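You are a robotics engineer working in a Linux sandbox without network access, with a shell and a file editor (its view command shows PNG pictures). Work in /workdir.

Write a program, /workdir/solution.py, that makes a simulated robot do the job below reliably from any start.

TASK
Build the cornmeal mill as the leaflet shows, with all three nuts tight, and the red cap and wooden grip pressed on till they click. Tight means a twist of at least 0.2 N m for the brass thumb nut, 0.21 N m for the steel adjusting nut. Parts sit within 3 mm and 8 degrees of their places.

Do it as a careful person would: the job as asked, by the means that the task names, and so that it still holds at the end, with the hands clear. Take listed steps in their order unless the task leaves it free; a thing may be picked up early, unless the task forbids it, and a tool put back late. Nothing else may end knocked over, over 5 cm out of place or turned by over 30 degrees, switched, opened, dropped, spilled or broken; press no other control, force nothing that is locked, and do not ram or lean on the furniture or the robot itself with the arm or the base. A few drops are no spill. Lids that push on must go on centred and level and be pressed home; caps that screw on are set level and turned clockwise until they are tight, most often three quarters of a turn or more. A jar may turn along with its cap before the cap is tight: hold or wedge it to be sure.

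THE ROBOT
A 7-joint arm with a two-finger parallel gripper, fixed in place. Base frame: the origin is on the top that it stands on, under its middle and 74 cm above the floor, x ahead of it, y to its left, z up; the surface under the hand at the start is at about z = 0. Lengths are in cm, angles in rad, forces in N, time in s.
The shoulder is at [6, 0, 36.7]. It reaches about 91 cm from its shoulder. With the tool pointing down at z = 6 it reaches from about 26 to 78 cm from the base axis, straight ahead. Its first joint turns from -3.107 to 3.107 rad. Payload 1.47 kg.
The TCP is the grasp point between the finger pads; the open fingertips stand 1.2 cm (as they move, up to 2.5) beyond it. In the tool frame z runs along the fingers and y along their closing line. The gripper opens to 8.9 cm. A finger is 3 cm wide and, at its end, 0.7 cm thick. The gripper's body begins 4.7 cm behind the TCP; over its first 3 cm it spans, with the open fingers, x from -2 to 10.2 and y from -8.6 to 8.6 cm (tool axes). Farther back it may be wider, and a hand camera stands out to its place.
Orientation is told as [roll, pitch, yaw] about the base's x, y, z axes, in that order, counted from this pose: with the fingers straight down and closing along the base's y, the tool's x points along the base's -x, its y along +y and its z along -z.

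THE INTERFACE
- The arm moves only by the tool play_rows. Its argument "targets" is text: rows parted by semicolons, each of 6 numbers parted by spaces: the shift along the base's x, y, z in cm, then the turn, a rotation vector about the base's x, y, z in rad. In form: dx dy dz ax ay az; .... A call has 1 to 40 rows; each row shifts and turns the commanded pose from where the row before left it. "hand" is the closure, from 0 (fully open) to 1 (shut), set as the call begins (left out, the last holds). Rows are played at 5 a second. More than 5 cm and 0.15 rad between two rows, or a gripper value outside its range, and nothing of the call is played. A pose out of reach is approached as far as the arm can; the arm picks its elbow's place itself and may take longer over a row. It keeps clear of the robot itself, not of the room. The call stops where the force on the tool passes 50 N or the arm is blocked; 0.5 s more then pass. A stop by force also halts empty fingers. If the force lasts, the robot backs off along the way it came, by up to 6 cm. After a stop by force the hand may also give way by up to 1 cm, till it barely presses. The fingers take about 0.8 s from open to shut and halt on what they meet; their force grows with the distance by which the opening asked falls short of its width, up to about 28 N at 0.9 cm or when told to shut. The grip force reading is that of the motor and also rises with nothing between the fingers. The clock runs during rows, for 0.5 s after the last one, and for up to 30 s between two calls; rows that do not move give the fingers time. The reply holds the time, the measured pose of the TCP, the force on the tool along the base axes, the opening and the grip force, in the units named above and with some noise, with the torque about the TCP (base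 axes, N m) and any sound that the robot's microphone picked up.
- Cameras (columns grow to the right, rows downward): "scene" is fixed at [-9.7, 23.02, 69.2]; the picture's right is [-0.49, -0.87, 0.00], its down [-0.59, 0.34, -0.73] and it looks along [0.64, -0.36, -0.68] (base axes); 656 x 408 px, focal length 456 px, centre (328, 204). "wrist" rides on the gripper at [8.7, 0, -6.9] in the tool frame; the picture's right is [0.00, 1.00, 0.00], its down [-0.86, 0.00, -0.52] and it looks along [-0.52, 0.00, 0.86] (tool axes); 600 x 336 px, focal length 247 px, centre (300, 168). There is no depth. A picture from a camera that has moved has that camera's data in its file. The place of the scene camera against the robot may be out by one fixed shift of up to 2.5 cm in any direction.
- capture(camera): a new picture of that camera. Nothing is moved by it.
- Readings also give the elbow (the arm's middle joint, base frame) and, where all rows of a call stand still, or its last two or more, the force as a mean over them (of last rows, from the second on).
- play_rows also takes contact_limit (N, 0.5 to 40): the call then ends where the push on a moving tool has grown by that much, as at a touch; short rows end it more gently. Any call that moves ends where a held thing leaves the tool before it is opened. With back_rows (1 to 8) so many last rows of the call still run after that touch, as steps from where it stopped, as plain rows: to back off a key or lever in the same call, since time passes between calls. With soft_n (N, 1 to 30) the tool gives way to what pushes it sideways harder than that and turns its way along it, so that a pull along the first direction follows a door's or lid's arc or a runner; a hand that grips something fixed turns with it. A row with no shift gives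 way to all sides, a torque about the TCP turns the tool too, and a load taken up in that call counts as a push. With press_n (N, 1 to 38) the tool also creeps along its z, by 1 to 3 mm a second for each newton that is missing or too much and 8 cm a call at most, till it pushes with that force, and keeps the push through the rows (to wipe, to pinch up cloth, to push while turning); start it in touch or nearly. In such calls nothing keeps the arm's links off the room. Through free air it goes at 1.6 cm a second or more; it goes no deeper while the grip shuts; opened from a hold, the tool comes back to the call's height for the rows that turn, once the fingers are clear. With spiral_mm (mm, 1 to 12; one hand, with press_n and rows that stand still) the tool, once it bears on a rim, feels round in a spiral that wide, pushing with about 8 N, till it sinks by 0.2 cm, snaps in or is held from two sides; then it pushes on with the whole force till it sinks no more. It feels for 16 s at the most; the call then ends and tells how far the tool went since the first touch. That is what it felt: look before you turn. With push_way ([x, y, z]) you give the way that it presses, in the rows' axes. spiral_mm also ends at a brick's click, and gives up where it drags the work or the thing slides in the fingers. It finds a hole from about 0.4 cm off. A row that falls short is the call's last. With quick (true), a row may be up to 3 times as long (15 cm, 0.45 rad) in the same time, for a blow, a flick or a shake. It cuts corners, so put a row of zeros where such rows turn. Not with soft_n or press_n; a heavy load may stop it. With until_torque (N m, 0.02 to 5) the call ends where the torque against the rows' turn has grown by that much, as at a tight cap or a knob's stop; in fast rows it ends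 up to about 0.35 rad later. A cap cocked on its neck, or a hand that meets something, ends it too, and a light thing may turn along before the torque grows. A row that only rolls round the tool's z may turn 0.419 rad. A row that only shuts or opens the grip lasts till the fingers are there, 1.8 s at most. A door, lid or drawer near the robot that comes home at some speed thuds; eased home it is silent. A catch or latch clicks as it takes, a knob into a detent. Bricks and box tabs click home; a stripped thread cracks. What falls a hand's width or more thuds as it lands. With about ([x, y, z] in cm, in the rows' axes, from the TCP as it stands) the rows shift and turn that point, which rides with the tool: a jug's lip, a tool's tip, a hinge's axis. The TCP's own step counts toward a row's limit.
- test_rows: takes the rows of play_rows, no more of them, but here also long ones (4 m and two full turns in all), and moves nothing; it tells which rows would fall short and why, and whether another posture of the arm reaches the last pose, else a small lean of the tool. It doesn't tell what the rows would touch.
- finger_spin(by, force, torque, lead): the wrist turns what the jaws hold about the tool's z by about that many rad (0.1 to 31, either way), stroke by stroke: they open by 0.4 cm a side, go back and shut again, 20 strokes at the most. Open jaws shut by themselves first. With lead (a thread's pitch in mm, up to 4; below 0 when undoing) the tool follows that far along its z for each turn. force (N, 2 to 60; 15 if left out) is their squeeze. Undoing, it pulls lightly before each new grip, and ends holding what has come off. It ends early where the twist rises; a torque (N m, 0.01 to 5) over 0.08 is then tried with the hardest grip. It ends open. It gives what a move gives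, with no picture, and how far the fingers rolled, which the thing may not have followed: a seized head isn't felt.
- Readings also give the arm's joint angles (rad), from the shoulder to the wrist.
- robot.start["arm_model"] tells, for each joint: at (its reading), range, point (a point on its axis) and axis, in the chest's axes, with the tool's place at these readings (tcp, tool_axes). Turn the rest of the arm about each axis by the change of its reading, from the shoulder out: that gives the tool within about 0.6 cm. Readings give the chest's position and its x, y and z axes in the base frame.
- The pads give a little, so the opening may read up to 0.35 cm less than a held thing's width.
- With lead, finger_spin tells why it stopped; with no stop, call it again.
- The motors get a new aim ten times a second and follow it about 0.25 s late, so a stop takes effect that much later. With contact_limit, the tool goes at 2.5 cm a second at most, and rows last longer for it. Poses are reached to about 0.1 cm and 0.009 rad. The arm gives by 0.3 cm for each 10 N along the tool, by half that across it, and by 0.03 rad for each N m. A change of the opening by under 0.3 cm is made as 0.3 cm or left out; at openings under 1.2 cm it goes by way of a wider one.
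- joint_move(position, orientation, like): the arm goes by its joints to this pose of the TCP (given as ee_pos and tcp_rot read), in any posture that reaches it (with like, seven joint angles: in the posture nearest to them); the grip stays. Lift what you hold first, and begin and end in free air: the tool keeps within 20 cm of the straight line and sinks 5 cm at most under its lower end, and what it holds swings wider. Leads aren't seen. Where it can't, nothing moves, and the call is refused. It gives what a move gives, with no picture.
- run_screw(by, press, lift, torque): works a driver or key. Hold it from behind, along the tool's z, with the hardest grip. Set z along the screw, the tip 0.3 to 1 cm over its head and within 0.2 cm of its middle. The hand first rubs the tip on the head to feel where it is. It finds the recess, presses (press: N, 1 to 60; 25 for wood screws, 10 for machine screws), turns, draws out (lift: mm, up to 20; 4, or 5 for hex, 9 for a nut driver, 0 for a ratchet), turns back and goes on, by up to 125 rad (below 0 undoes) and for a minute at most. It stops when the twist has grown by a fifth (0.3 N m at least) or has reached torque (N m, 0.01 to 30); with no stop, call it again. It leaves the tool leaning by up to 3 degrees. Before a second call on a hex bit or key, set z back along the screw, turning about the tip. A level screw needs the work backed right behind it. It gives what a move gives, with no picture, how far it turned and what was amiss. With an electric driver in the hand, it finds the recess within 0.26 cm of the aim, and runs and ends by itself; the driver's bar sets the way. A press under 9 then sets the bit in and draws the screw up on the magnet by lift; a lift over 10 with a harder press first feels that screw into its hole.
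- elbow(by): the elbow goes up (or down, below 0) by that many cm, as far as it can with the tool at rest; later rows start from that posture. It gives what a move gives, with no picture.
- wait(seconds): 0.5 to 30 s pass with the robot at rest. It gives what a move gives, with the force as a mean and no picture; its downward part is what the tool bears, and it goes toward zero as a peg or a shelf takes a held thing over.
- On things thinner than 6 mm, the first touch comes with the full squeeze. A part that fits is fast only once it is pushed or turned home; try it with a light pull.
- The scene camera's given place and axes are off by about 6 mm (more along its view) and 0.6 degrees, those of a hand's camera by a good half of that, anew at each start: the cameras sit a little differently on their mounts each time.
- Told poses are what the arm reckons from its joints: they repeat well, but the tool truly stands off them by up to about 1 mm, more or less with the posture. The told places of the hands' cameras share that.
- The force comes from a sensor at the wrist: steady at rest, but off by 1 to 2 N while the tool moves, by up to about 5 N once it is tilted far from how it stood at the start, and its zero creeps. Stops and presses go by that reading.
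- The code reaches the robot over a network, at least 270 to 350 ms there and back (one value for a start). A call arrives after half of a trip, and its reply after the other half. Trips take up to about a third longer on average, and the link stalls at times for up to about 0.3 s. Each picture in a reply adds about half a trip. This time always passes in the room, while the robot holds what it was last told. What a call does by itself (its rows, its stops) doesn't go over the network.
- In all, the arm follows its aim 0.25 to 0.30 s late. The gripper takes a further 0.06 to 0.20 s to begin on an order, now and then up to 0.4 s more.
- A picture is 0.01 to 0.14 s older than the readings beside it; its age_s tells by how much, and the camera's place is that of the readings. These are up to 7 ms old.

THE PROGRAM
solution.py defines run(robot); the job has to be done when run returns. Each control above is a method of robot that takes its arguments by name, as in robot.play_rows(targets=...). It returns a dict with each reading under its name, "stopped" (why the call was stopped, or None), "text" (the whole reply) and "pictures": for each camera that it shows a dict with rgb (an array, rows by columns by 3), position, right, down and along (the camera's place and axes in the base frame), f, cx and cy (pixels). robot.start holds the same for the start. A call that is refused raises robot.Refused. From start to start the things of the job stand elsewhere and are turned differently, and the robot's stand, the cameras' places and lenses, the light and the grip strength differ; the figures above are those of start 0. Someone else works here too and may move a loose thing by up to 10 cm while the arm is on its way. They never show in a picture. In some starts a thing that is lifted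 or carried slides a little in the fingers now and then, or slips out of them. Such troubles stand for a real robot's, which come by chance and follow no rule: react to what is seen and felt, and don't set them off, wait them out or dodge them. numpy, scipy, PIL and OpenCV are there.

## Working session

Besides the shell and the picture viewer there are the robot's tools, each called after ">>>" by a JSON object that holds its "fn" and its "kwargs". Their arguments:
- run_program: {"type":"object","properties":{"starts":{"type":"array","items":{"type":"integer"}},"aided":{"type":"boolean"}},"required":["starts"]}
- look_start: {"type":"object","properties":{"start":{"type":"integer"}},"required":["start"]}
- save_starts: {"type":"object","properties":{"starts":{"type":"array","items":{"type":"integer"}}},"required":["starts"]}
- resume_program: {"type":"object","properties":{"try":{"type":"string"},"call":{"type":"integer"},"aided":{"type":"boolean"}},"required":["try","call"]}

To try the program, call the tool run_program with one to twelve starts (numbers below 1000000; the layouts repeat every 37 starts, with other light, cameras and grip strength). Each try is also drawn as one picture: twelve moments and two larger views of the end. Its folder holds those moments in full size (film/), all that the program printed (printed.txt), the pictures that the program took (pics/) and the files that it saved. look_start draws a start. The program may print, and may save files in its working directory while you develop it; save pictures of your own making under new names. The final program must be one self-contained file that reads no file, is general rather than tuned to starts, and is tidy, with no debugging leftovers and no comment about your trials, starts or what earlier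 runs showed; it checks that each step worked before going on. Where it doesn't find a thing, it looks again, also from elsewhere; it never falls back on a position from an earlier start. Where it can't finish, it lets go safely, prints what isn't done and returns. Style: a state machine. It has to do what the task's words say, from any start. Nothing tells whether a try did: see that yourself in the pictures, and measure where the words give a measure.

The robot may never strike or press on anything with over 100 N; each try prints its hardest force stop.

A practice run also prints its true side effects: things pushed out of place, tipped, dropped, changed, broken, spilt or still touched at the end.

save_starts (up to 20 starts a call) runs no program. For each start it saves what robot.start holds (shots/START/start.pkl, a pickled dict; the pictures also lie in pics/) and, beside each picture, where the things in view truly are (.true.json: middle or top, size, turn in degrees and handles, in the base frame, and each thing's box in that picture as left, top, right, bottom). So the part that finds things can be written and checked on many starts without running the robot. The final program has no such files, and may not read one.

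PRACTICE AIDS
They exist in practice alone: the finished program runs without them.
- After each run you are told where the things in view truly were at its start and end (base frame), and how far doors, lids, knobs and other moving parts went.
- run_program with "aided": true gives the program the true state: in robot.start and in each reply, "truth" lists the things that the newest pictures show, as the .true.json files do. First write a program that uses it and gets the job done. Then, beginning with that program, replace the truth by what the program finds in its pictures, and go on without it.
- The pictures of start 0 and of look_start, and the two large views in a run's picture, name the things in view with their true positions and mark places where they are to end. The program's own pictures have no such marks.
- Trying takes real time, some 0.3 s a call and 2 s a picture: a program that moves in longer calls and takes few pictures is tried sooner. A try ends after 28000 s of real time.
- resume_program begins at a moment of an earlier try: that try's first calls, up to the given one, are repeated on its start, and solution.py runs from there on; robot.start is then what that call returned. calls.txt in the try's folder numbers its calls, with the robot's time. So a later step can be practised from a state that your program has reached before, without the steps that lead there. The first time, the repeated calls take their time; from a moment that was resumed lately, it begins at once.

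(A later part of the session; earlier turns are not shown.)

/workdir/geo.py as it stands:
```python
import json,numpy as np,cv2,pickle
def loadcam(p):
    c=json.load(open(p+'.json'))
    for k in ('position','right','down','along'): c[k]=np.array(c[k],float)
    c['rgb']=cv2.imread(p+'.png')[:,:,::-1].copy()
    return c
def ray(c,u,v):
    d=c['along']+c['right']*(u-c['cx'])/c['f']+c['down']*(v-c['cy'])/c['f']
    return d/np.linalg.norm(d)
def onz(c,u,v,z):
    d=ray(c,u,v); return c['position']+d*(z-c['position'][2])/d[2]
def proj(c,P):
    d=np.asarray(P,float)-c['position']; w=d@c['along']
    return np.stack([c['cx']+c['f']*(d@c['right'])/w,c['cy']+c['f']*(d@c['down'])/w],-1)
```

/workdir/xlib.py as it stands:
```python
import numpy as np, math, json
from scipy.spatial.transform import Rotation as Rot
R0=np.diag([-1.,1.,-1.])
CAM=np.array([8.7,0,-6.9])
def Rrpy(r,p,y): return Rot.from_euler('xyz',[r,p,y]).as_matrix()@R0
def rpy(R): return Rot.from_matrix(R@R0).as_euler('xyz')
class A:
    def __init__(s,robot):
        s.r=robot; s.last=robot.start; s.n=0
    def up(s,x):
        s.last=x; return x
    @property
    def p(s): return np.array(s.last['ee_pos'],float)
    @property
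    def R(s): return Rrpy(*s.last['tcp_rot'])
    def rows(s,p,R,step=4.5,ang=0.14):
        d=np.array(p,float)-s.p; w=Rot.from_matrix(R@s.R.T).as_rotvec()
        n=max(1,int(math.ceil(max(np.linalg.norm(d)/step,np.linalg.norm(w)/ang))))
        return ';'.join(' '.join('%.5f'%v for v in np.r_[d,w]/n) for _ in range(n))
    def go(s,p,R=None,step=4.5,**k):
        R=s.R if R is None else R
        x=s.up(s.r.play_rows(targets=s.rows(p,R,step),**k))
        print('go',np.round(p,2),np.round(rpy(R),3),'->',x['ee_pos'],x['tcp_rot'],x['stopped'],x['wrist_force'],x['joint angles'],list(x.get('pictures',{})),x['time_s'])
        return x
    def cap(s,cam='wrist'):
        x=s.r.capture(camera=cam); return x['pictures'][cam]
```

```bash
cd /workdir && ls runs/003_start0 runs/003_start0/pics | head -80; head -30 runs/003_start0/printed.txt; head runs/003_start0/calls.txt; python3 -c "
import cv2,glob,numpy as np
fs=sorted(glob.glob('runs/003_start0/pics/*wrist.png'))
print(fs)
ims=[cv2.imread(f)[::-1,::-1] for f in fs]
sel=[ims[i] for i in (1,2,3,9,10,11,12,13)]
cv2.imwrite('v/a.png',np.vstack([np.hstack(sel[i:i+2]) for i in (0,2,4,6)]))
"
```

```text
runs/003_start0:
calls.txt
film
film.png
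pics
printed.txt
solution.py

runs/003_start0/pics:
000_scene.json
000_scene.png
000_wrist.json
000_wrist.png
002_wrist.json
002_wrist.png
004_wrist.json
004_wrist.png
007_wrist.json
007_wrist.png
009_wrist.json
009_wrist.png
011_wrist.json
011_wrist.png
013_wrist.json
013_wrist.png
016_wrist.json
016_wrist.png
018_wrist.json
018_wrist.png
020_wrist.json
020_wrist.png
022_wrist.json
022_wrist.png
025_wrist.json
025_wrist.png
027_wrist.json
027_wrist.png
029_wrist.json
029_wrist.png
032_wrist.json
032_wrist.png
034_wrist.json
034_wrist.png
036_scene.json
036_scene.png
go [64.6  18.54 25.67] [ 0.    -0.45   0.785] -> [64.7, 18.58, 25.69] [0.0, -0.446, 0.787] None [-0.2, -0.2, 0.0] [2.283, -0.944, -1.794, 1.89, -1.047, 0.764, -3.054] [] 2.1
time_s: 2.1
ee_pos: [64.7, 18.58, 25.69]
tcp_rot: [0.0, -0.446, 0.787]
wrist_force: [-0.2, -0.2, 0.0]
moment: [-0.01, -0.03, 0.0]
opening: 8.88
finger_force: 0.1
joint angles: [2.283, -0.944, -1.794, 1.89, -1.047, 0.764, -3.054]
elbow: [25.79, -15.2, 52.91]
joints allow a turn about the tool's z of: [6.283, 0.0]
chest position: [0.0, 0.0, 36.69]
chest axes: [[1.0, 0.0, 0.0], [0.0, 1.0, 0.0], [0.0, 0.0, 1.0]]
go [70.61 12.53 25.67] [ 0.    -0.45   0.785] -> [68.99, 13.94, 25.58] [-0.003, -0.45, 0.773] None [0.1, 0.1, -0.1] [2.264, -1.491, -1.44, 1.717, -1.511, 1.239, -3.06] [] 4.6
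go [76.62  6.52 25.67] [ 0.    -0.45   0.785] -> [69.08, 13.87, 25.62] [-0.003, -0.452, 0.773] None [0.1, -0.1, -0.1] [2.272, -1.552, -1.391, 1.714, -1.564, 1.295, -3.061] [] 6.9
go [82.63  0.51 25.67] [ 0.    -0.45   0.785] -> [69.13, 13.7, 25.55] [-0.002, -0.452, 0.773] None [-0.1, 0.0, 0.1] [2.276, -1.576, -1.374, 1.712, -1.585, 1.318, -3.063] [] 8.4
go [88.64 -5.5  25.67] [ 0.    -0.45   0.785] -> [69.25, 13.58, 25.53] [-0.003, -0.45, 0.764] None [0.3, -0.2, 0.0] [2.271, -1.538, -1.403, 1.71, -1.555, 1.285, -3.056] [] 9.9
go [86.44 -7.7  18.8 ] [ 0.    -0.2    0.785] -> [69.3, 13.45, 25.53] [-0.002, -0.45, 0.764] None [-0.1, 0.1, 0.0] [2.276, -1.581, -1.368, 1.709, -1.592, 1.323, -3.06] [] 11.4
go [80.43 -1.69 18.8 ] [ 0.    -0.2    0.785] -> [69.34, 13.33, 25.43] [-0.003, -0.45, 0.764] None [0.0, 0.0, -0.1] [2.274, -1.581, -1.37, 1.709, -1.592, 1.321, -3.063] [] 12.9
go [74.42  4.32 18.8 ] [ 0.    -0.2    0.785] -> [69.44, 13.14, 25.33] [-0.004, -0.449, 0.756] None [0.0, 0.1, 0.0] [2.265, -1.536, -1.41, 1.705, -1.553, 1.278, -3.058] [] 14.4
go [68.41 10.33 18.8 ] [ 0.    -0.2    0.785] -> [69.38, 13.03, 25.08] [0.003, -0.438, 0.754] None [0.2, -0.2, -0.1] [2.276, -1.581, -1.375, 1.698, -1.587, 1.328, -3.061] [] 15.9
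go [62.4  16.34 18.8 ] [ 0.    -0.2    0.785] -> [62.36, 16.33, 18.81] [-0.006, -0.199, 0.789] None [0.2, 0.1, -0.5] [2.325, -1.539, -1.473, 1.81, -1.562, 1.464, -2.932] [] 17.8
go [59.92 13.85 13.77] [0.    0.    0.785] -> [60.02, 13.86, 13.76] [0.003, 0.002, 0.782] None [0.2, 0.0, 0.1] [2.363, -1.532, -1.557, 1.763, -1.527, 1.58, -2.937] [] 19.5
go [64.46  6.37 17.21] [0.    0.    0.785] -> [62.92, 8.66, 16.0] [0.0, 0.0, 0.78] None [-0.1, 0.1, 0.0] [2.32, -1.531, -1.506, 1.677, -1.522, 1.63, -3.063] [] 21.4
go [70.47  0.36 17.21] [0.    0.    0.785] -> [62.99, 8.59, 16.03] [0.0, 0.0, 0.78] None [-0.2, -0.1, -0.1] [2.325, -1.581, -1.461, 1.676, -1.571, 1.681, -3.065] [] 22.8
go [77.95 -4.17 13.77] [0.    0.    0.785] -> [63.02, 8.45, 16.04] [0.0, 0.0, 0.77] None [-0.2, 0.1, -0.1] [2.321, -1.58, -1.463, 1.674, -1.569, 1.679, -3.058] [] 24.3
go [ 83.96 -10.18  13.77] [0.    0.    0.785] -> [63.1, 8.42, 16.04] [0.0, 0.0, 0.772] None [-0.3, 0.0, 0.0] [2.323, -1.58, -1.463, 1.67, -1.569, 1.679, -3.061] [] 25.8
go [58.1   3.42 34.04] [0. 0. 0.] -> [58.1, 3.48, 34.03] [-0.005, 0.0, -0.003] None [-0.1, -0.1, 0.0] [2.185, -1.346, -1.187, 1.691, -1.288, 1.918, -2.311] [] 28.3
1 2.1 s play_rows
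2 2.4 s capture
3 4.6 s play_rows
4 4.9 s capture
5 6.9 s play_rows
6 7.2 s capture
7 8.4 s play_rows
8 8.7 s capture
9 9.9 s play_rows
10 10.2 s capture
['runs/003_start0/pics/000_wrist.png', 'runs/003_start0/pics/002_wrist.png', 'runs/003_start0/pics/004_wrist.png', 'runs/003_start0/pics/007_wrist.png', 'runs/003_start0/pics/009_wrist.png', 'runs/003_start0/pics/011_wrist.png', 'runs/003_start0/pics/013_wrist.png', 'runs/003_start0/pics/016_wrist.png', 'runs/003_start0/pics/018_wrist.png', 'runs/003_start0/pics/020_wrist.png', 'runs/003_start0/pics/022_wrist.png', 'runs/003_start0/pics/025_wrist.png', 'runs/003_start0/pics/027_wrist.png', 'runs/003_start0/pics/029_wrist.png', 'runs/003_start0/pics/032_wrist.png', 'runs/003_start0/pics/034_wrist.png']
```

View /workdir/v/a.png

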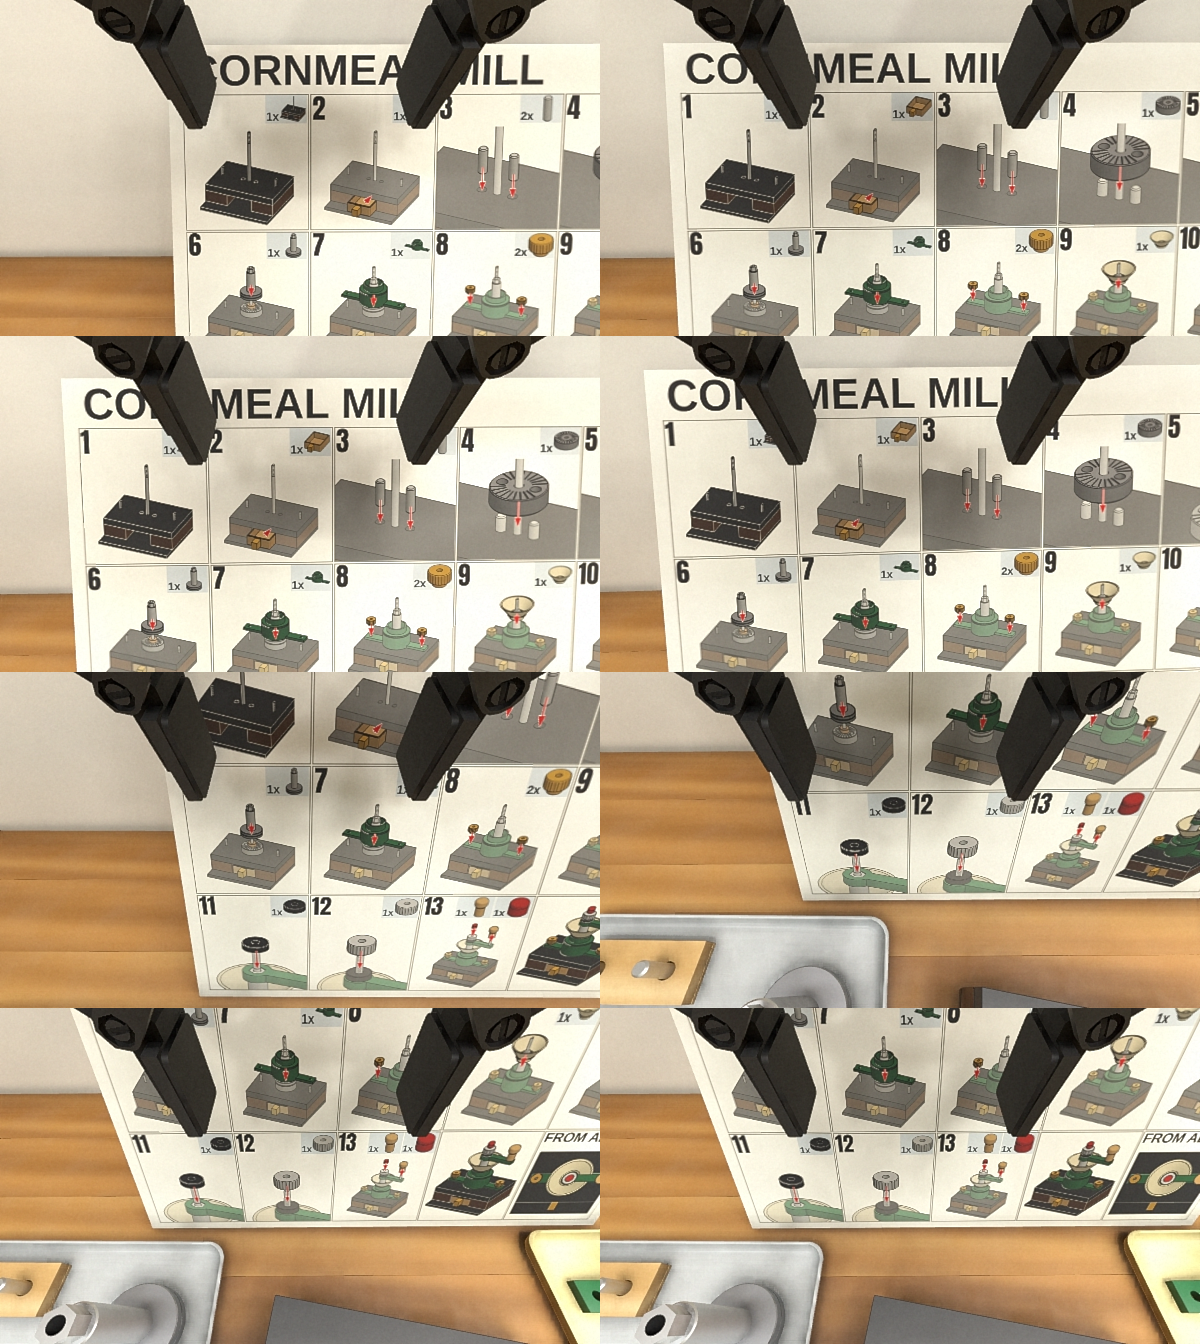

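```bash
cd /workdir && python3 -c "
import cv2,numpy as np
S=[7,8,9,11,12,13,14,15,16,17,18,19]
ims=[cv2.imread(f'shots/{s}/pics/000_scene.png') for s in S]
for s,i in zip(S,ims): cv2.putText(i,str(s),(5,30),0,1,(0,0,255),2)
cv2.imwrite('v/a.png',np.vstack([np.hstack(ims[i:i+3]) for i in (0,3,6,9)]))
"
cat > kin.py <<'E'
class Kin:
    def __init__(s,start):
        m=start['arm_model']
        s.q0=np.array(m['at']); s.lim=np.array(m['range'])
        s.pt=np.array(m['point'])+np.array(start['chest position']); s.ax=np.array(m['axis'])
        s.ax/=np.linalg.norm(s.ax,axis=1)[:,None]
        s.tcp=np.array(m['tcp'])+np.array(start['chest position'])
        s.Rt=Rot.from_matrix(np.array(m['tool_axes']).T).as_matrix()
        s.K=[np.array([[0,-a[2],a[1]],[a[2],0,-a[0]],[-a[1],a[0],0]]) for a in s.ax]
        s.K2=[k@k for k in s.K]
    def fk(s,q):
        R=np.eye(3); t=np.zeros(3); P=np.zeros((7,3)); A=np.zeros((7,3))
        for i in range(7):
            P[i]=R@s.pt[i]+t; A[i]=R@s.ax[i]
            d=q[i]-s.q0[i]
            R=R@(np.eye(3)+math.sin(d)*s.K[i]+(1-math.cos(d))*s.K2[i])
            t=P[i]-R@s.pt[i]
        return R@s.tcp+t,R@s.Rt,P,A
    def ik(s,p,R,q,iters=80):
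        q=np.array(q,float)
        free=[0,1,3,4,5,6]
        for _ in range(iters):
            pp,RR,P,A=s.fk(q)
            e=np.r_[(p-pp)/30,Rot.from_matrix(R@RR.T).as_rotvec()]
            if np.abs(e).max()<2e-4: break
            J=np.vstack([np.cross(A,pp-P).T/30,A.T])[:,free]
            d=J.T@np.linalg.solve(J@J.T+np.eye(6)*(1e-4+0.05*e@e),e)
            q[free]+=d*min(1,0.4/np.abs(d).max())
            q[:6]=np.clip(q[:6],s.lim[:6,0]+.03,s.lim[:6,1]-.03)
        q[6]=(q[6]+np.pi)%(2*np.pi)-np.pi
        return q,np.abs(e).max()<2e-3
    def posture(s,p,R,q3=0.):
        az=math.atan2(p[1],p[0]-6)
        return s.ik(np.array(p,float),R,[az,0.3,q3,1.2,0,0.9,(az-rpy(R)[2])%(2*np.pi)-np.pi])
E
python3 -c "
exec(open('xlib.py').read()+open('kin.py').read())
import pickle
k=Kin(pickle.load(open('shots/0/start.pkl','rb')))
np.set_printoptions(precision=3,suppress=True)
for s in (1,2,4,5):
    d=pickle.load(open(f'shots/{s}/start.pkl','rb')); print(k.fk(d['joint angles'])[0],d['ee_pos'],d['joint angles'])
print(k.fk(np.zeros(7)))
for r in (12,15,18,21,25,30,50,70,72):
    print(r,k.posture([6+r,0,2],Rrpy(0,0,np.pi)))
"
```

```text
[ 7.044 37.291 34.046] [7.12, 37.22, 33.96] [1.421, -0.339, 0.11, 2.342, 0.04, 1.133, -1.635]
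[42.396 32.499 37.254] [42.39, 32.49, 37.27] [0.602, 0.035, 0.129, 1.869, -0.005, 1.237, -2.409]
[18.075 34.845 26.524] [18.09, 34.8, 26.54] [1.119, -0.26, 0.115, 2.498, 0.038, 0.902, -1.934]
[46.013  5.215 29.345] [45.99, 5.17, 29.36] [1.503, -0.621, -1.216, 2.297, -0.635, 1.171, -2.503]
(array([ -4.096,  -0.001, 124.914]), array([[-1.,  0., -0.],
       [-0., -1.,  0.],
       [-0.,  0.,  1.]]), array([[  6.   ,   0.   ,  36.69 ],
       [  6.   ,   0.   ,  36.69 ],
       [  6.004,   0.001,  65.99 ],
       [ 11.254,   0.001,  65.99 ],
       [  3.503,  -0.   , 100.239],
       [  3.503,  -0.   , 100.239],
       [ -4.097,  -0.   , 109.944]]), array([[ 0.,  0.,  1.],
       [-0.,  1.,  0.],
       [ 0.,  0.,  1.],
       [-0.,  1., -0.],
       [ 0., -0.,  1.],
       [-0.,  1., -0.],
       [-0.,  0.,  1.]]))
12 (array([ 0.   ,  0.571,  0.   ,  3.129, -0.   , -0.689,  0.   ]), np.False_)
15 (array([ 0.   ,  0.483,  0.   ,  3.129, -0.   , -0.537,  0.   ]), np.False_)
18 (array([-0.   ,  0.427,  0.   ,  3.124, -0.   , -0.409,  0.   ]), np.True_)
21 (array([-0.   ,  0.397,  0.   ,  3.046, -0.   , -0.301,  0.   ]), np.True_)
25 (array([-0.   ,  0.392,  0.   ,  2.934, -0.   , -0.184,  0.   ]), np.True_)
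30 (array([-0.   ,  0.419,  0.   ,  2.783, -0.   , -0.06 ,  0.   ]), np.True_)
50 (array([-0.   ,  0.696,  0.   ,  2.077, -0.   ,  0.369,  0.   ]), np.True_)
70 (array([-0.   ,  1.304,  0.   ,  0.858, -0.   ,  0.979,  0.   ]), np.True_)
72 (array([-0.   ,  1.697,  0.   ,  0.126, -0.   ,  1.316,  0.   ]), np.False_)
```

View /workdir/v/a.png

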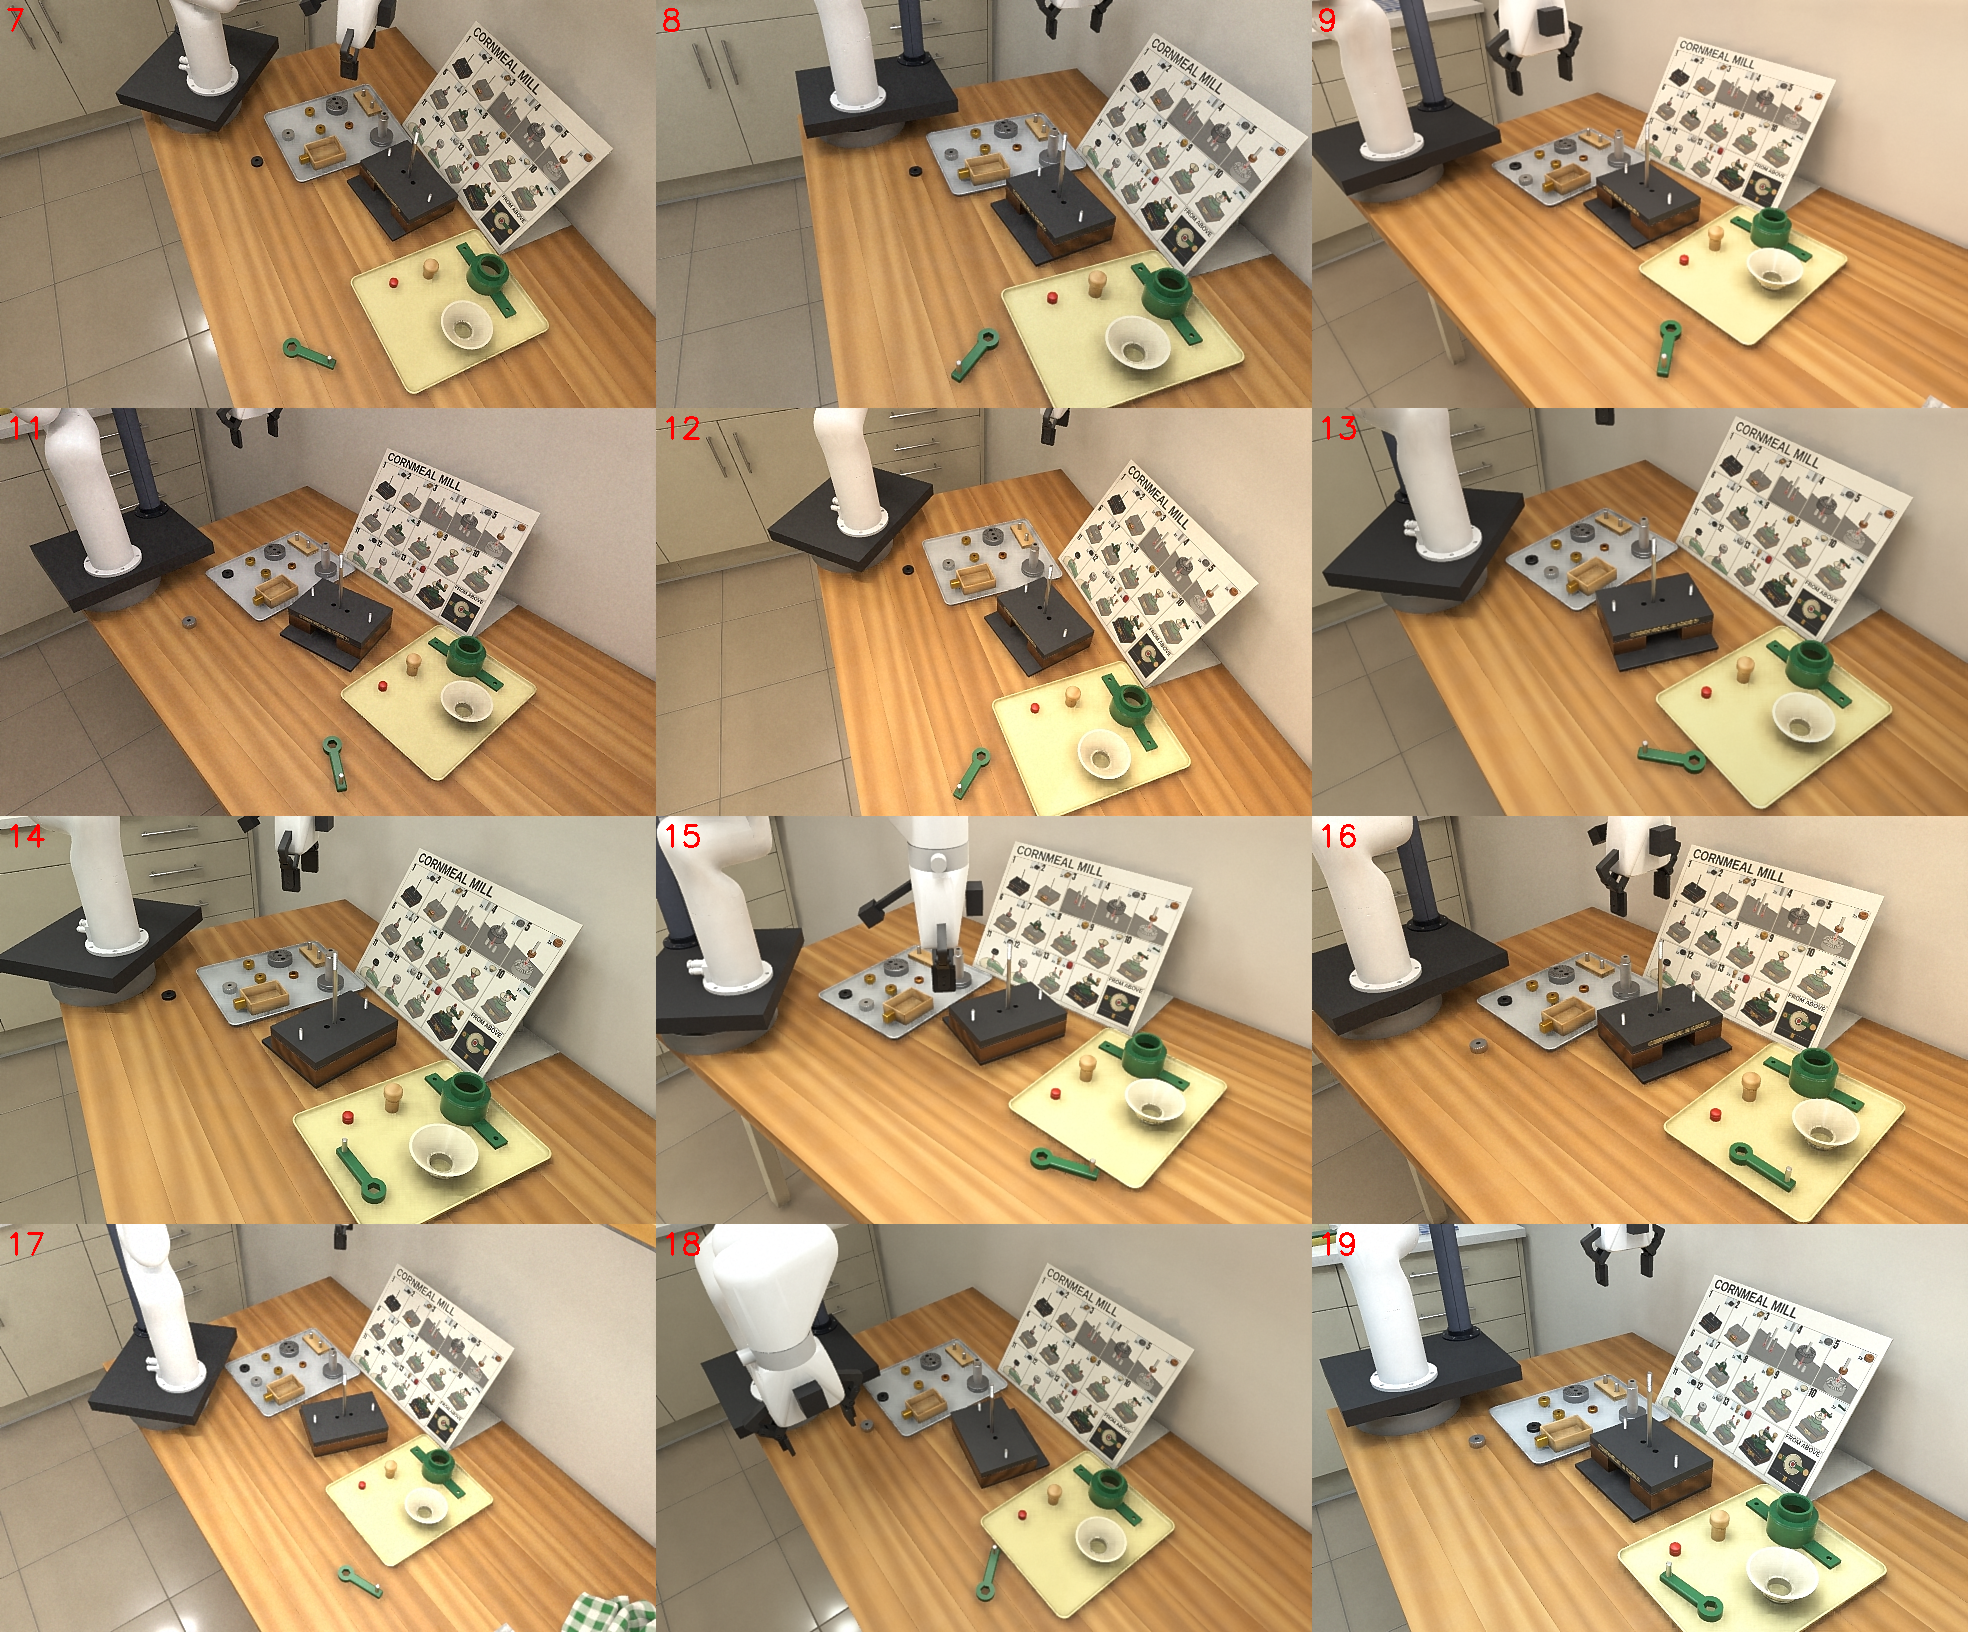

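```bash
cd /workdir && cat >> xlib.py <<'E'
    def jm(s,p,R,q3=0.):
        if not hasattr(s,'k'): s.k=Kin(s.r.start)
        q,ok=s.k.posture(p,R,q3)
        try:
            x=s.up(s.r.joint_move(position=[float(v) for v in p],orientation=[float(v) for v in rpy(R)],like=[float(v) for v in q]))
            print('jm',np.round(p,2),np.round(rpy(R),3),ok,np.round(q,2),'->',x['ee_pos'],x['tcp_rot'],x['stopped'],x['joint angles'],x['time_s'])
            return x
        except s.r.Refused as e:
            print('jm refused',np.round(p,2),np.round(rpy(R),3),ok,np.round(q,2),e)
def truth(x,name):
    return [t for t in x['truth'] if name in t['name']] if isinstance(x['truth'],list) else x['truth']
ALONG=np.array([-.516,0,.856])
def viewpose(P,dist,yaw,tilt=0):
    R=Rrpy(0,tilt,yaw); return np.array(P)-R@ALONG*dist-R@CAM,R
E
cat > x1.py <<'E'
def run(robot):
    a=A(robot)
    print(str(robot.start['truth'])[:600])
    def view(P,dist,yaw,tilt=0,safe=24,tag=''):
        p,R=viewpose(P,dist,np.radians(yaw),tilt)
        if a.p[2]<safe-.5: a.go([a.p[0],a.p[1],safe])
        if a.jm([p[0],p[1],max(safe,p[2])],R) is None: return
        if p[2]<safe: a.go(p,R)
        x=robot.capture(camera='wrist'); print('PIC',tag,x['time_s'])
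    # base
    for yaw in (117-90,117,117+90,117+180):
        view([48,-1,6],30,yaw if yaw!=27 else 40,tag='base',safe=26)
    view([42,19,5],17,135,tag='upper',safe=20)
    view([42,19,5],17,-45,tag='upper',safe=20)
    view([34,29,2],15,-45,tag='dowel',safe=16)
    view([28,26,2],15,-45,tag='lower',safe=16)
    view([28,26,2],16,-45,tilt=0.5,tag='lower',safe=16)
    view([31,19,1],14,-130,tag='bearing',safe=16)
    view([24,15,1],15,180,tag='nuts',safe=16)
    view([30,8,2],16,135,tag='box',safe=16)
    view([30,8,2],16,225,tag='box',safe=26)
    view([73,-11,4],19,45,tag='housing',safe=26)
    view([73,-11,4],19,-45,tag='housing',safe=16)
    view([71,-24,3],17,45,tag='hopper',safe=16)
    view([59,-17,3],15,45,tag='grip',safe=16)
    view([60,-43,1],15,67,tag='crank',safe=16)
    view([60,-43,1],15,-70,tag='crank',safe=16)
    a.go(a.p+[0,0,20])
E
cat xlib.py kin.py x1.py > solution.py; python3 -c "
from geo import *
for s,pts in ((7,[(117,97),(218,126),(278,37)]),(12,[(768-656,530-408),(862-656,566-408),(932-656,477-408)]),(8,[(802-656,124),(958-656,103),(948-656,64),(796-656,71)]),(1,[(660-656,190),(677-656,207),(862-656,157),(824-656,128)])):
    c=loadcam(f'shots/{s}/pics/000_scene')
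    print(s,[onz(c,*p,10).round(1) for p in pts])
"
```

```text
7 [array([-12.9, -11.7,  10. ]), array([ 14.9, -11.9,  10. ]), array([13.8, 24.3, 10. ])]
12 [array([-14. , -11.4,  10. ]), array([ 14.9, -12.5,  10. ]), array([12. , 26.5, 10. ])]
8 [array([ 10.1, -11. ,  10. ]), array([12.7, 24. , 10. ]), array([-7.8, 27.6, 10. ]), array([-16.8, -10.2,  10. ])]
1 [array([ -1.6, -15. ,  10. ]), array([  7.4, -13.6,  10. ]), array([ 9.7, 23.5, 10. ]), array([-10.7,  23.1,  10. ])]
```

>>> {"fn": "run_program", "kwargs": {"starts": [17], "aided": true}}

```text
start 17: the program crashed; ended at 8 s after 3 calls; force stops 0; side effects: none; picture: runs/004_start17/film.png
truly, at the start (base frame, cm): cornmeal mill base middle [48.1, -0.6, 10.3], turned -153.0 degrees; meal scoop box middle [30.0, 7.6, 1.8], turned -45.0 degrees; steel dowel middle [32.9, 31.5, 2.2], turned -45.0 degrees; steel dowel middle [36.4, 27.9, 2.2], turned -45.0 degrees; lower grinding burr middle [27.6, 25.5, 1.3], turned -45.0 degrees; bronze bearing middle [32.9, 20.2, 0.9], turned -45.0 degrees; upper grinding burr middle [41.9, 19.0, 4.7], turned -45.0 degrees; green burr housing middle [73.2, -11.0, 3.3], turned -45.0 degrees; cream hopper middle [71.2, -23.8, 2.5], turned -45.0 degrees; green crank middle [59.7, -42.9, 1.8], turned -23.0 degrees; black spacer middle [17.0, 15.6, 0.9], turned -45.0 degrees; brass thumb nut middle [21.9, 20.5, 1.3], turned -45.0 degrees; brass thumb nut middle [26.9, 15.6, 1.3], turned -45.0 degrees; steel adjusting nut middle [21.9, 10.6, 1.1], turned -45.0 degrees; red spindle cap middle [56.2, -18.7, 1.3], turned -45.0 degrees; wooden crank grip middle [62.2, -14.1, 2.8], turned -45.0 degrees
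truly, at the end (base frame, cm): cornmeal mill base middle [48.1, -0.6, 10.3], turned -153.0 degrees; meal scoop box middle [30.0, 7.6, 1.8], turned -45.0 degrees; steel dowel middle [32.9, 31.5, 2.2], turned -45.0 degrees; steel dowel middle [36.4, 27.9, 2.2], turned -45.0 degrees; lower grinding burr middle [27.6, 25.5, 1.3], turned -45.0 degrees; bronze bearing middle [32.9, 20.2, 0.9], turned -45.0 degrees; upper grinding burr middle [41.9, 19.0, 4.7], turned -45.0 degrees; green burr housing middle [73.2, -11.0, 3.3], turned -45.0 degrees; cream hopper middle [71.2, -23.8, 2.5], turned -45.0 degrees; green crank middle [59.7, -42.9, 1.8], turned -23.0 degrees; black spacer middle [17.0, 15.6, 0.9], turned -45.0 degrees; brass thumb nut middle [21.9, 20.5, 1.3], turned -45.0 degrees; brass thumb nut middle [26.9, 15.6, 1.3], turned -45.0 degrees; steel adjusting nut middle [21.9, 10.6, 1.1], turned -45.0 degrees; red spindle cap middle [56.2, -18.7, 1.3], turned -45.0 degrees; wooden crank grip middle [62.2, -14.1, 2.8], turned -45.0 degrees
[{'name': 'cornmeal mill base', 'centre': [48.1, -0.6, 10.3], 'size': [19.0, 16.5, 20.5], 'yaw': -153.0, 'tilt': 0, 'foot_top_z': [0.0, 20.5]}, {'name': 'meal scoop box', 'centre': [30.0, 7.6, 1.8], 'size': [6.6, 10.8, 2.8], 'yaw': -45.0, 'tilt': 0, 'foot_top_z': [0.4, 3.2]}, {'name': 'steel dowel', 'centre': [32.9, 31.5, 2.2], 'size': [1.0, 1.0, 3.0], 'yaw': -45.0, 'tilt': 0, 'foot_top_z': [0.7, 3.7]}, {'name': 'steel dowel', 'centre': [36.4, 27.9, 2.2], 'size': [1.0, 1.0, 3.0], 'yaw': -45.0, 'tilt': 0, 'foot_top_z': [0.7, 3.7]}, {'name': 'lower grinding burr', 'centre': [27.6, 25.5, 1.3], 's
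jm [42.81 -5.36 26.  ] [0.    0.    0.698] True [-0.14 -0.24  0.    2.5   0.    0.88  2.3 ] -> [42.8, -5.39, 25.99] [-0.002, -0.002, 0.698] None [-0.199, -0.239, 0.052, 2.498, 0.017, 0.881, 2.283] 6.2
go [42.81 -5.36 24.78] [0.    0.    0.698] -> [42.81, -5.32, 24.77] [0.002, 0.004, 0.7] None [0.3, 0.1, 0.2] [-0.199, -0.213, 0.056, 2.51, 0.012, 0.846, 2.29] [] 7.2
Traceback (most recent call last):
  File "solution.py", line 86, in run
    view([48,-1,6],30,yaw if yaw!=27 else 40,tag='base',safe=26)
    ~~~~^^^^^^^^^^^^^^^^^^^^^^^^^^^^^^^^^^^^^^^^^^^^^^^^^^^^^^^^
  File "solution.py", line 83, in view
    x=robot.capture(camera='wrist'); print('PIC',tag,x['time_s'])
                                                     ~^^^^^^^^^^
KeyError: 'time_s'
```

```bash
cd /workdir && sed -i "s/print('PIC',tag,x\['time_s'\])/print('PIC',tag,list(x),x['text'][:60] if tag=='upper' else '')/; s/    print(str(robot.start\['truth'\])\[:600\])//" x1.py && cat xlib.py kin.py x1.py > solution.py
```

```text
(no output)
```

>>> {"fn": "run_program", "kwargs": {"starts": [17]}}

```text
start 17: the program ran to its end; ended at 130 s after 75 calls; force stops 0; side effects: none; picture: runs/005_start17/film.png
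truly, at the start (base frame, cm): cornmeal mill base middle [48.1, -0.6, 10.3], turned -153.0 degrees; meal scoop box middle [30.0, 7.6, 1.8], turned -45.0 degrees; steel dowel middle [32.9, 31.5, 2.2], turned -45.0 degrees; steel dowel middle [36.4, 27.9, 2.2], turned -45.0 degrees; lower grinding burr middle [27.6, 25.5, 1.3], turned -45.0 degrees; bronze bearing middle [32.9, 20.2, 0.9], turned -45.0 degrees; upper grinding burr middle [41.9, 19.0, 4.7], turned -45.0 degrees; green burr housing middle [73.2, -11.0, 3.3], turned -45.0 degrees; cream hopper middle [71.2, -23.8, 2.5], turned -45.0 degrees; green crank middle [59.7, -42.9, 1.8], turned -23.0 degrees; black spacer middle [17.0, 15.6, 0.9], turned -45.0 degrees; brass thumb nut middle [21.9, 20.5, 1.3], turned -45.0 degrees; brass thumb nut middle [26.9, 15.6, 1.3], turned -45.0 degrees; steel adjusting nut middle [21.9, 10.6, 1.1], turned -45.0 degrees; red spindle cap middle [56.2, -18.7, 1.3], turned -45.0 degrees; wooden crank grip middle [62.2, -14.1, 2.8], turned -45.0 degrees
truly, at the end (base frame, cm): cornmeal mill base middle [48.1, -0.6, 10.3], turned -153.0 degrees; meal scoop box middle [30.0, 7.6, 1.8], turned -45.0 degrees; lower grinding burr middle [27.6, 25.5, 1.3], turned -45.0 degrees; bronze bearing middle [32.9, 20.2, 0.9], turned -45.0 degrees; upper grinding burr middle [41.9, 19.0, 4.7], turned -45.0 degrees; green burr housing middle [73.2, -11.0, 3.3], turned -45.0 degrees; cream hopper middle [71.2, -23.8, 2.5], turned -45.0 degrees; green crank middle [59.7, -42.9, 1.8], turned -23.0 degrees; black spacer middle [17.0, 15.6, 0.9], turned -45.0 degrees; steel adjusting nut middle [21.9, 10.6, 1.1], turned -45.0 degrees; pale yellow enamel tray middle [67.2, -19.1, 0.6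], turned -45.0 degrees
.18, 0.887, 0.04, 1.213, -0.037, 1.042, -2.491] [] 98.6
jm [ 70.95 -24.05  16.  ] [0.    0.    0.785] True [-0.35  0.99  0.    1.02 -0.    1.13  2.  ] -> [70.93, -24.05, 15.99] [-0.002, -0.003, 0.785] None [-0.351, 0.986, -0.009, 1.033, 0.01, 1.121, 1.997] 104.7
go [ 70.95 -24.05  10.65] [0.    0.    0.785] -> [70.99, -24.01, 10.65] [-0.002, 0.002, 0.787] None [0.5, 0.3, 0.1] [-0.344, 1.073, -0.017, 1.03, 0.014, 1.038, 1.995] [] 106.0
PIC hopper ['stopped', 'text', 'taken', 'pictures'] 
go [ 70.99 -24.01  16.  ] [-0.002  0.002  0.787] -> [70.97, -24.04, 16.02] [0.0, 0.002, 0.787] None [0.5, 0.1, -0.1] [-0.34, 0.993, -0.024, 1.019, 0.019, 1.129, 1.993] [] 107.9
jm [ 59.68 -16.32  16.  ] [0.    0.    0.785] True [-0.29  0.51  0.    1.85  0.    0.78  2.06] -> [59.65, -16.3, 15.96] [-0.002, 0.002, 0.787] None [-0.298, 0.513, 0.005, 1.854, -0.007, 0.775, 2.065] 109.9
go [ 59.68 -16.32   8.94] [0.    0.    0.785] -> [59.77, -16.39, 9.0] [0.0, 0.002, 0.787] None [0.7, 0.1, 0.3] [-0.291, 0.658, -0.005, 1.848, 0.002, 0.637, 2.059] [] 111.2
PIC grip ['stopped', 'text', 'taken', 'pictures'] 
go [ 59.77 -16.39  16.  ] [0.    0.002 0.787] -> [59.75, -16.38, 15.96] [-0.002, 0.002, 0.787] None [0.2, 0.2, -0.2] [-0.279, 0.515, -0.017, 1.848, 0.009, 0.777, 2.054] [] 113.3
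jm [ 60.38 -42.12  16.  ] [0.    0.    1.169] True [-0.66  0.96  0.    1.07 -0.    1.11  1.31] -> [60.32, -42.23, 15.99] [0.004, -0.002, 1.168] None [-0.651, 0.97, -0.017, 1.058, 0.017, 1.115, 1.306] 115.3
go [ 60.38 -42.12   6.94] [0.    0.    1.169] -> [60.52, -42.08, 7.04] [-0.005, 0.0, 1.168] None [-0.1, 0.3, -0.2] [-0.642, 1.114, -0.026, 1.066, 0.03, 0.956, 1.302] [] 117.6
PIC crank ['stopped', 'text', 'taken', 'pictures'] 
go [ 60.52 -42.08  16.  ] [-0.005  0.     1.168] -> [60.45, -41.96, 15.87] [-0.003, 0.0, 1.168] None [0.1, 0.2, -0.9] [-0.635, 0.96, -0.038, 1.082, 0.037, 1.094, 1.3] [] 119.4
jm [ 60.33 -43.9   16.  ] [ 0.     0.    -1.222] True [-0.68  1.03  0.    0.96 -0.    1.15 -2.6 ] -> [60.34, -43.87, 16.03] [0.0, 0.0, -1.222] None [-0.702, 1.026, 0.045, 0.958, -0.042, 1.159, -2.583] 125.6
go [ 60.33 -43.9    6.94] [ 0.     0.    -1.222] -> [60.32, -43.9, 6.86] [0.0, 0.002, -1.222] None [0.3, 0.3, -0.1] [-0.705, 1.182, 0.049, 0.944, -0.052, 1.019, -2.58] [] 127.2
PIC crank ['stopped', 'text', 'taken', 'pictures'] 
go [ 60.32 -43.9   26.86] [-0.     0.002 -1.222] -> [60.37, -43.9, 26.96] [0.002, 0.0, -1.222] None [0.2, 0.2, -0.3] [-0.705, 0.983, 0.066, 0.726, -0.056, 1.433, -2.581] [] 129.8
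```

```bash
cd /workdir && grep -a -E "refused|PIC" runs/005_start17/printed.txt | cut -c1-200 | sed "s/\['stopped', 'text', 'taken', 'pictures'\]//" | tr '\n' ';'; cat > mont.py <<'E'
import cv2,glob,numpy as np,sys,os
def mont(fs,cols=3,out='v/a.png',sc=1,crop=None,flip=False):
    ims=[]
    for f in fs:
        im=cv2.imread(f) if isinstance(f,str) else f
        if crop: im=im[crop[1]:crop[3],crop[0]:crop[2]]
        if flip: im=im[::-1,::-1]
        im=cv2.resize(im,None,fx=sc,fy=sc,interpolation=cv2.INTER_CUBIC if sc>=1 else cv2.INTER_AREA)
        if isinstance(f,str): cv2.putText(im,os.path.basename(f)[:-4],(3,14),0,.5,(255,0,255),1)
        ims.append(im)
    h=max(i.shape[0] for i in ims); w=max(i.shape[1] for i in ims)
    rows=(len(ims)+cols-1)//cols
    M=np.zeros((rows*h,cols*w,3),np.uint8)
    for i,im in enumerate(ims): M[i//cols*h:i//cols*h+im.shape[0],i%cols*w:i%cols*w+im.shape[1]]=im
    cv2.imwrite(out,M)
E
python3 -c "
from mont import *
fs=sorted(glob.glob('runs/005_start17/pics/*wrist.png'))[1:]
mont(fs,3)"
```

```text
PIC base  ;PIC base  ;PIC base  ;PIC base  ;PIC upper  taken;PIC upper  taken;PIC dowel  ;PIC lower  ;PIC lower  ;PIC bearing  ;PIC nuts  ;PIC box  ;PIC box  ;PIC housing  ;PIC housing  ;PIC hopper  ;PIC grip  ;PIC crank  ;PIC crank  ;
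```

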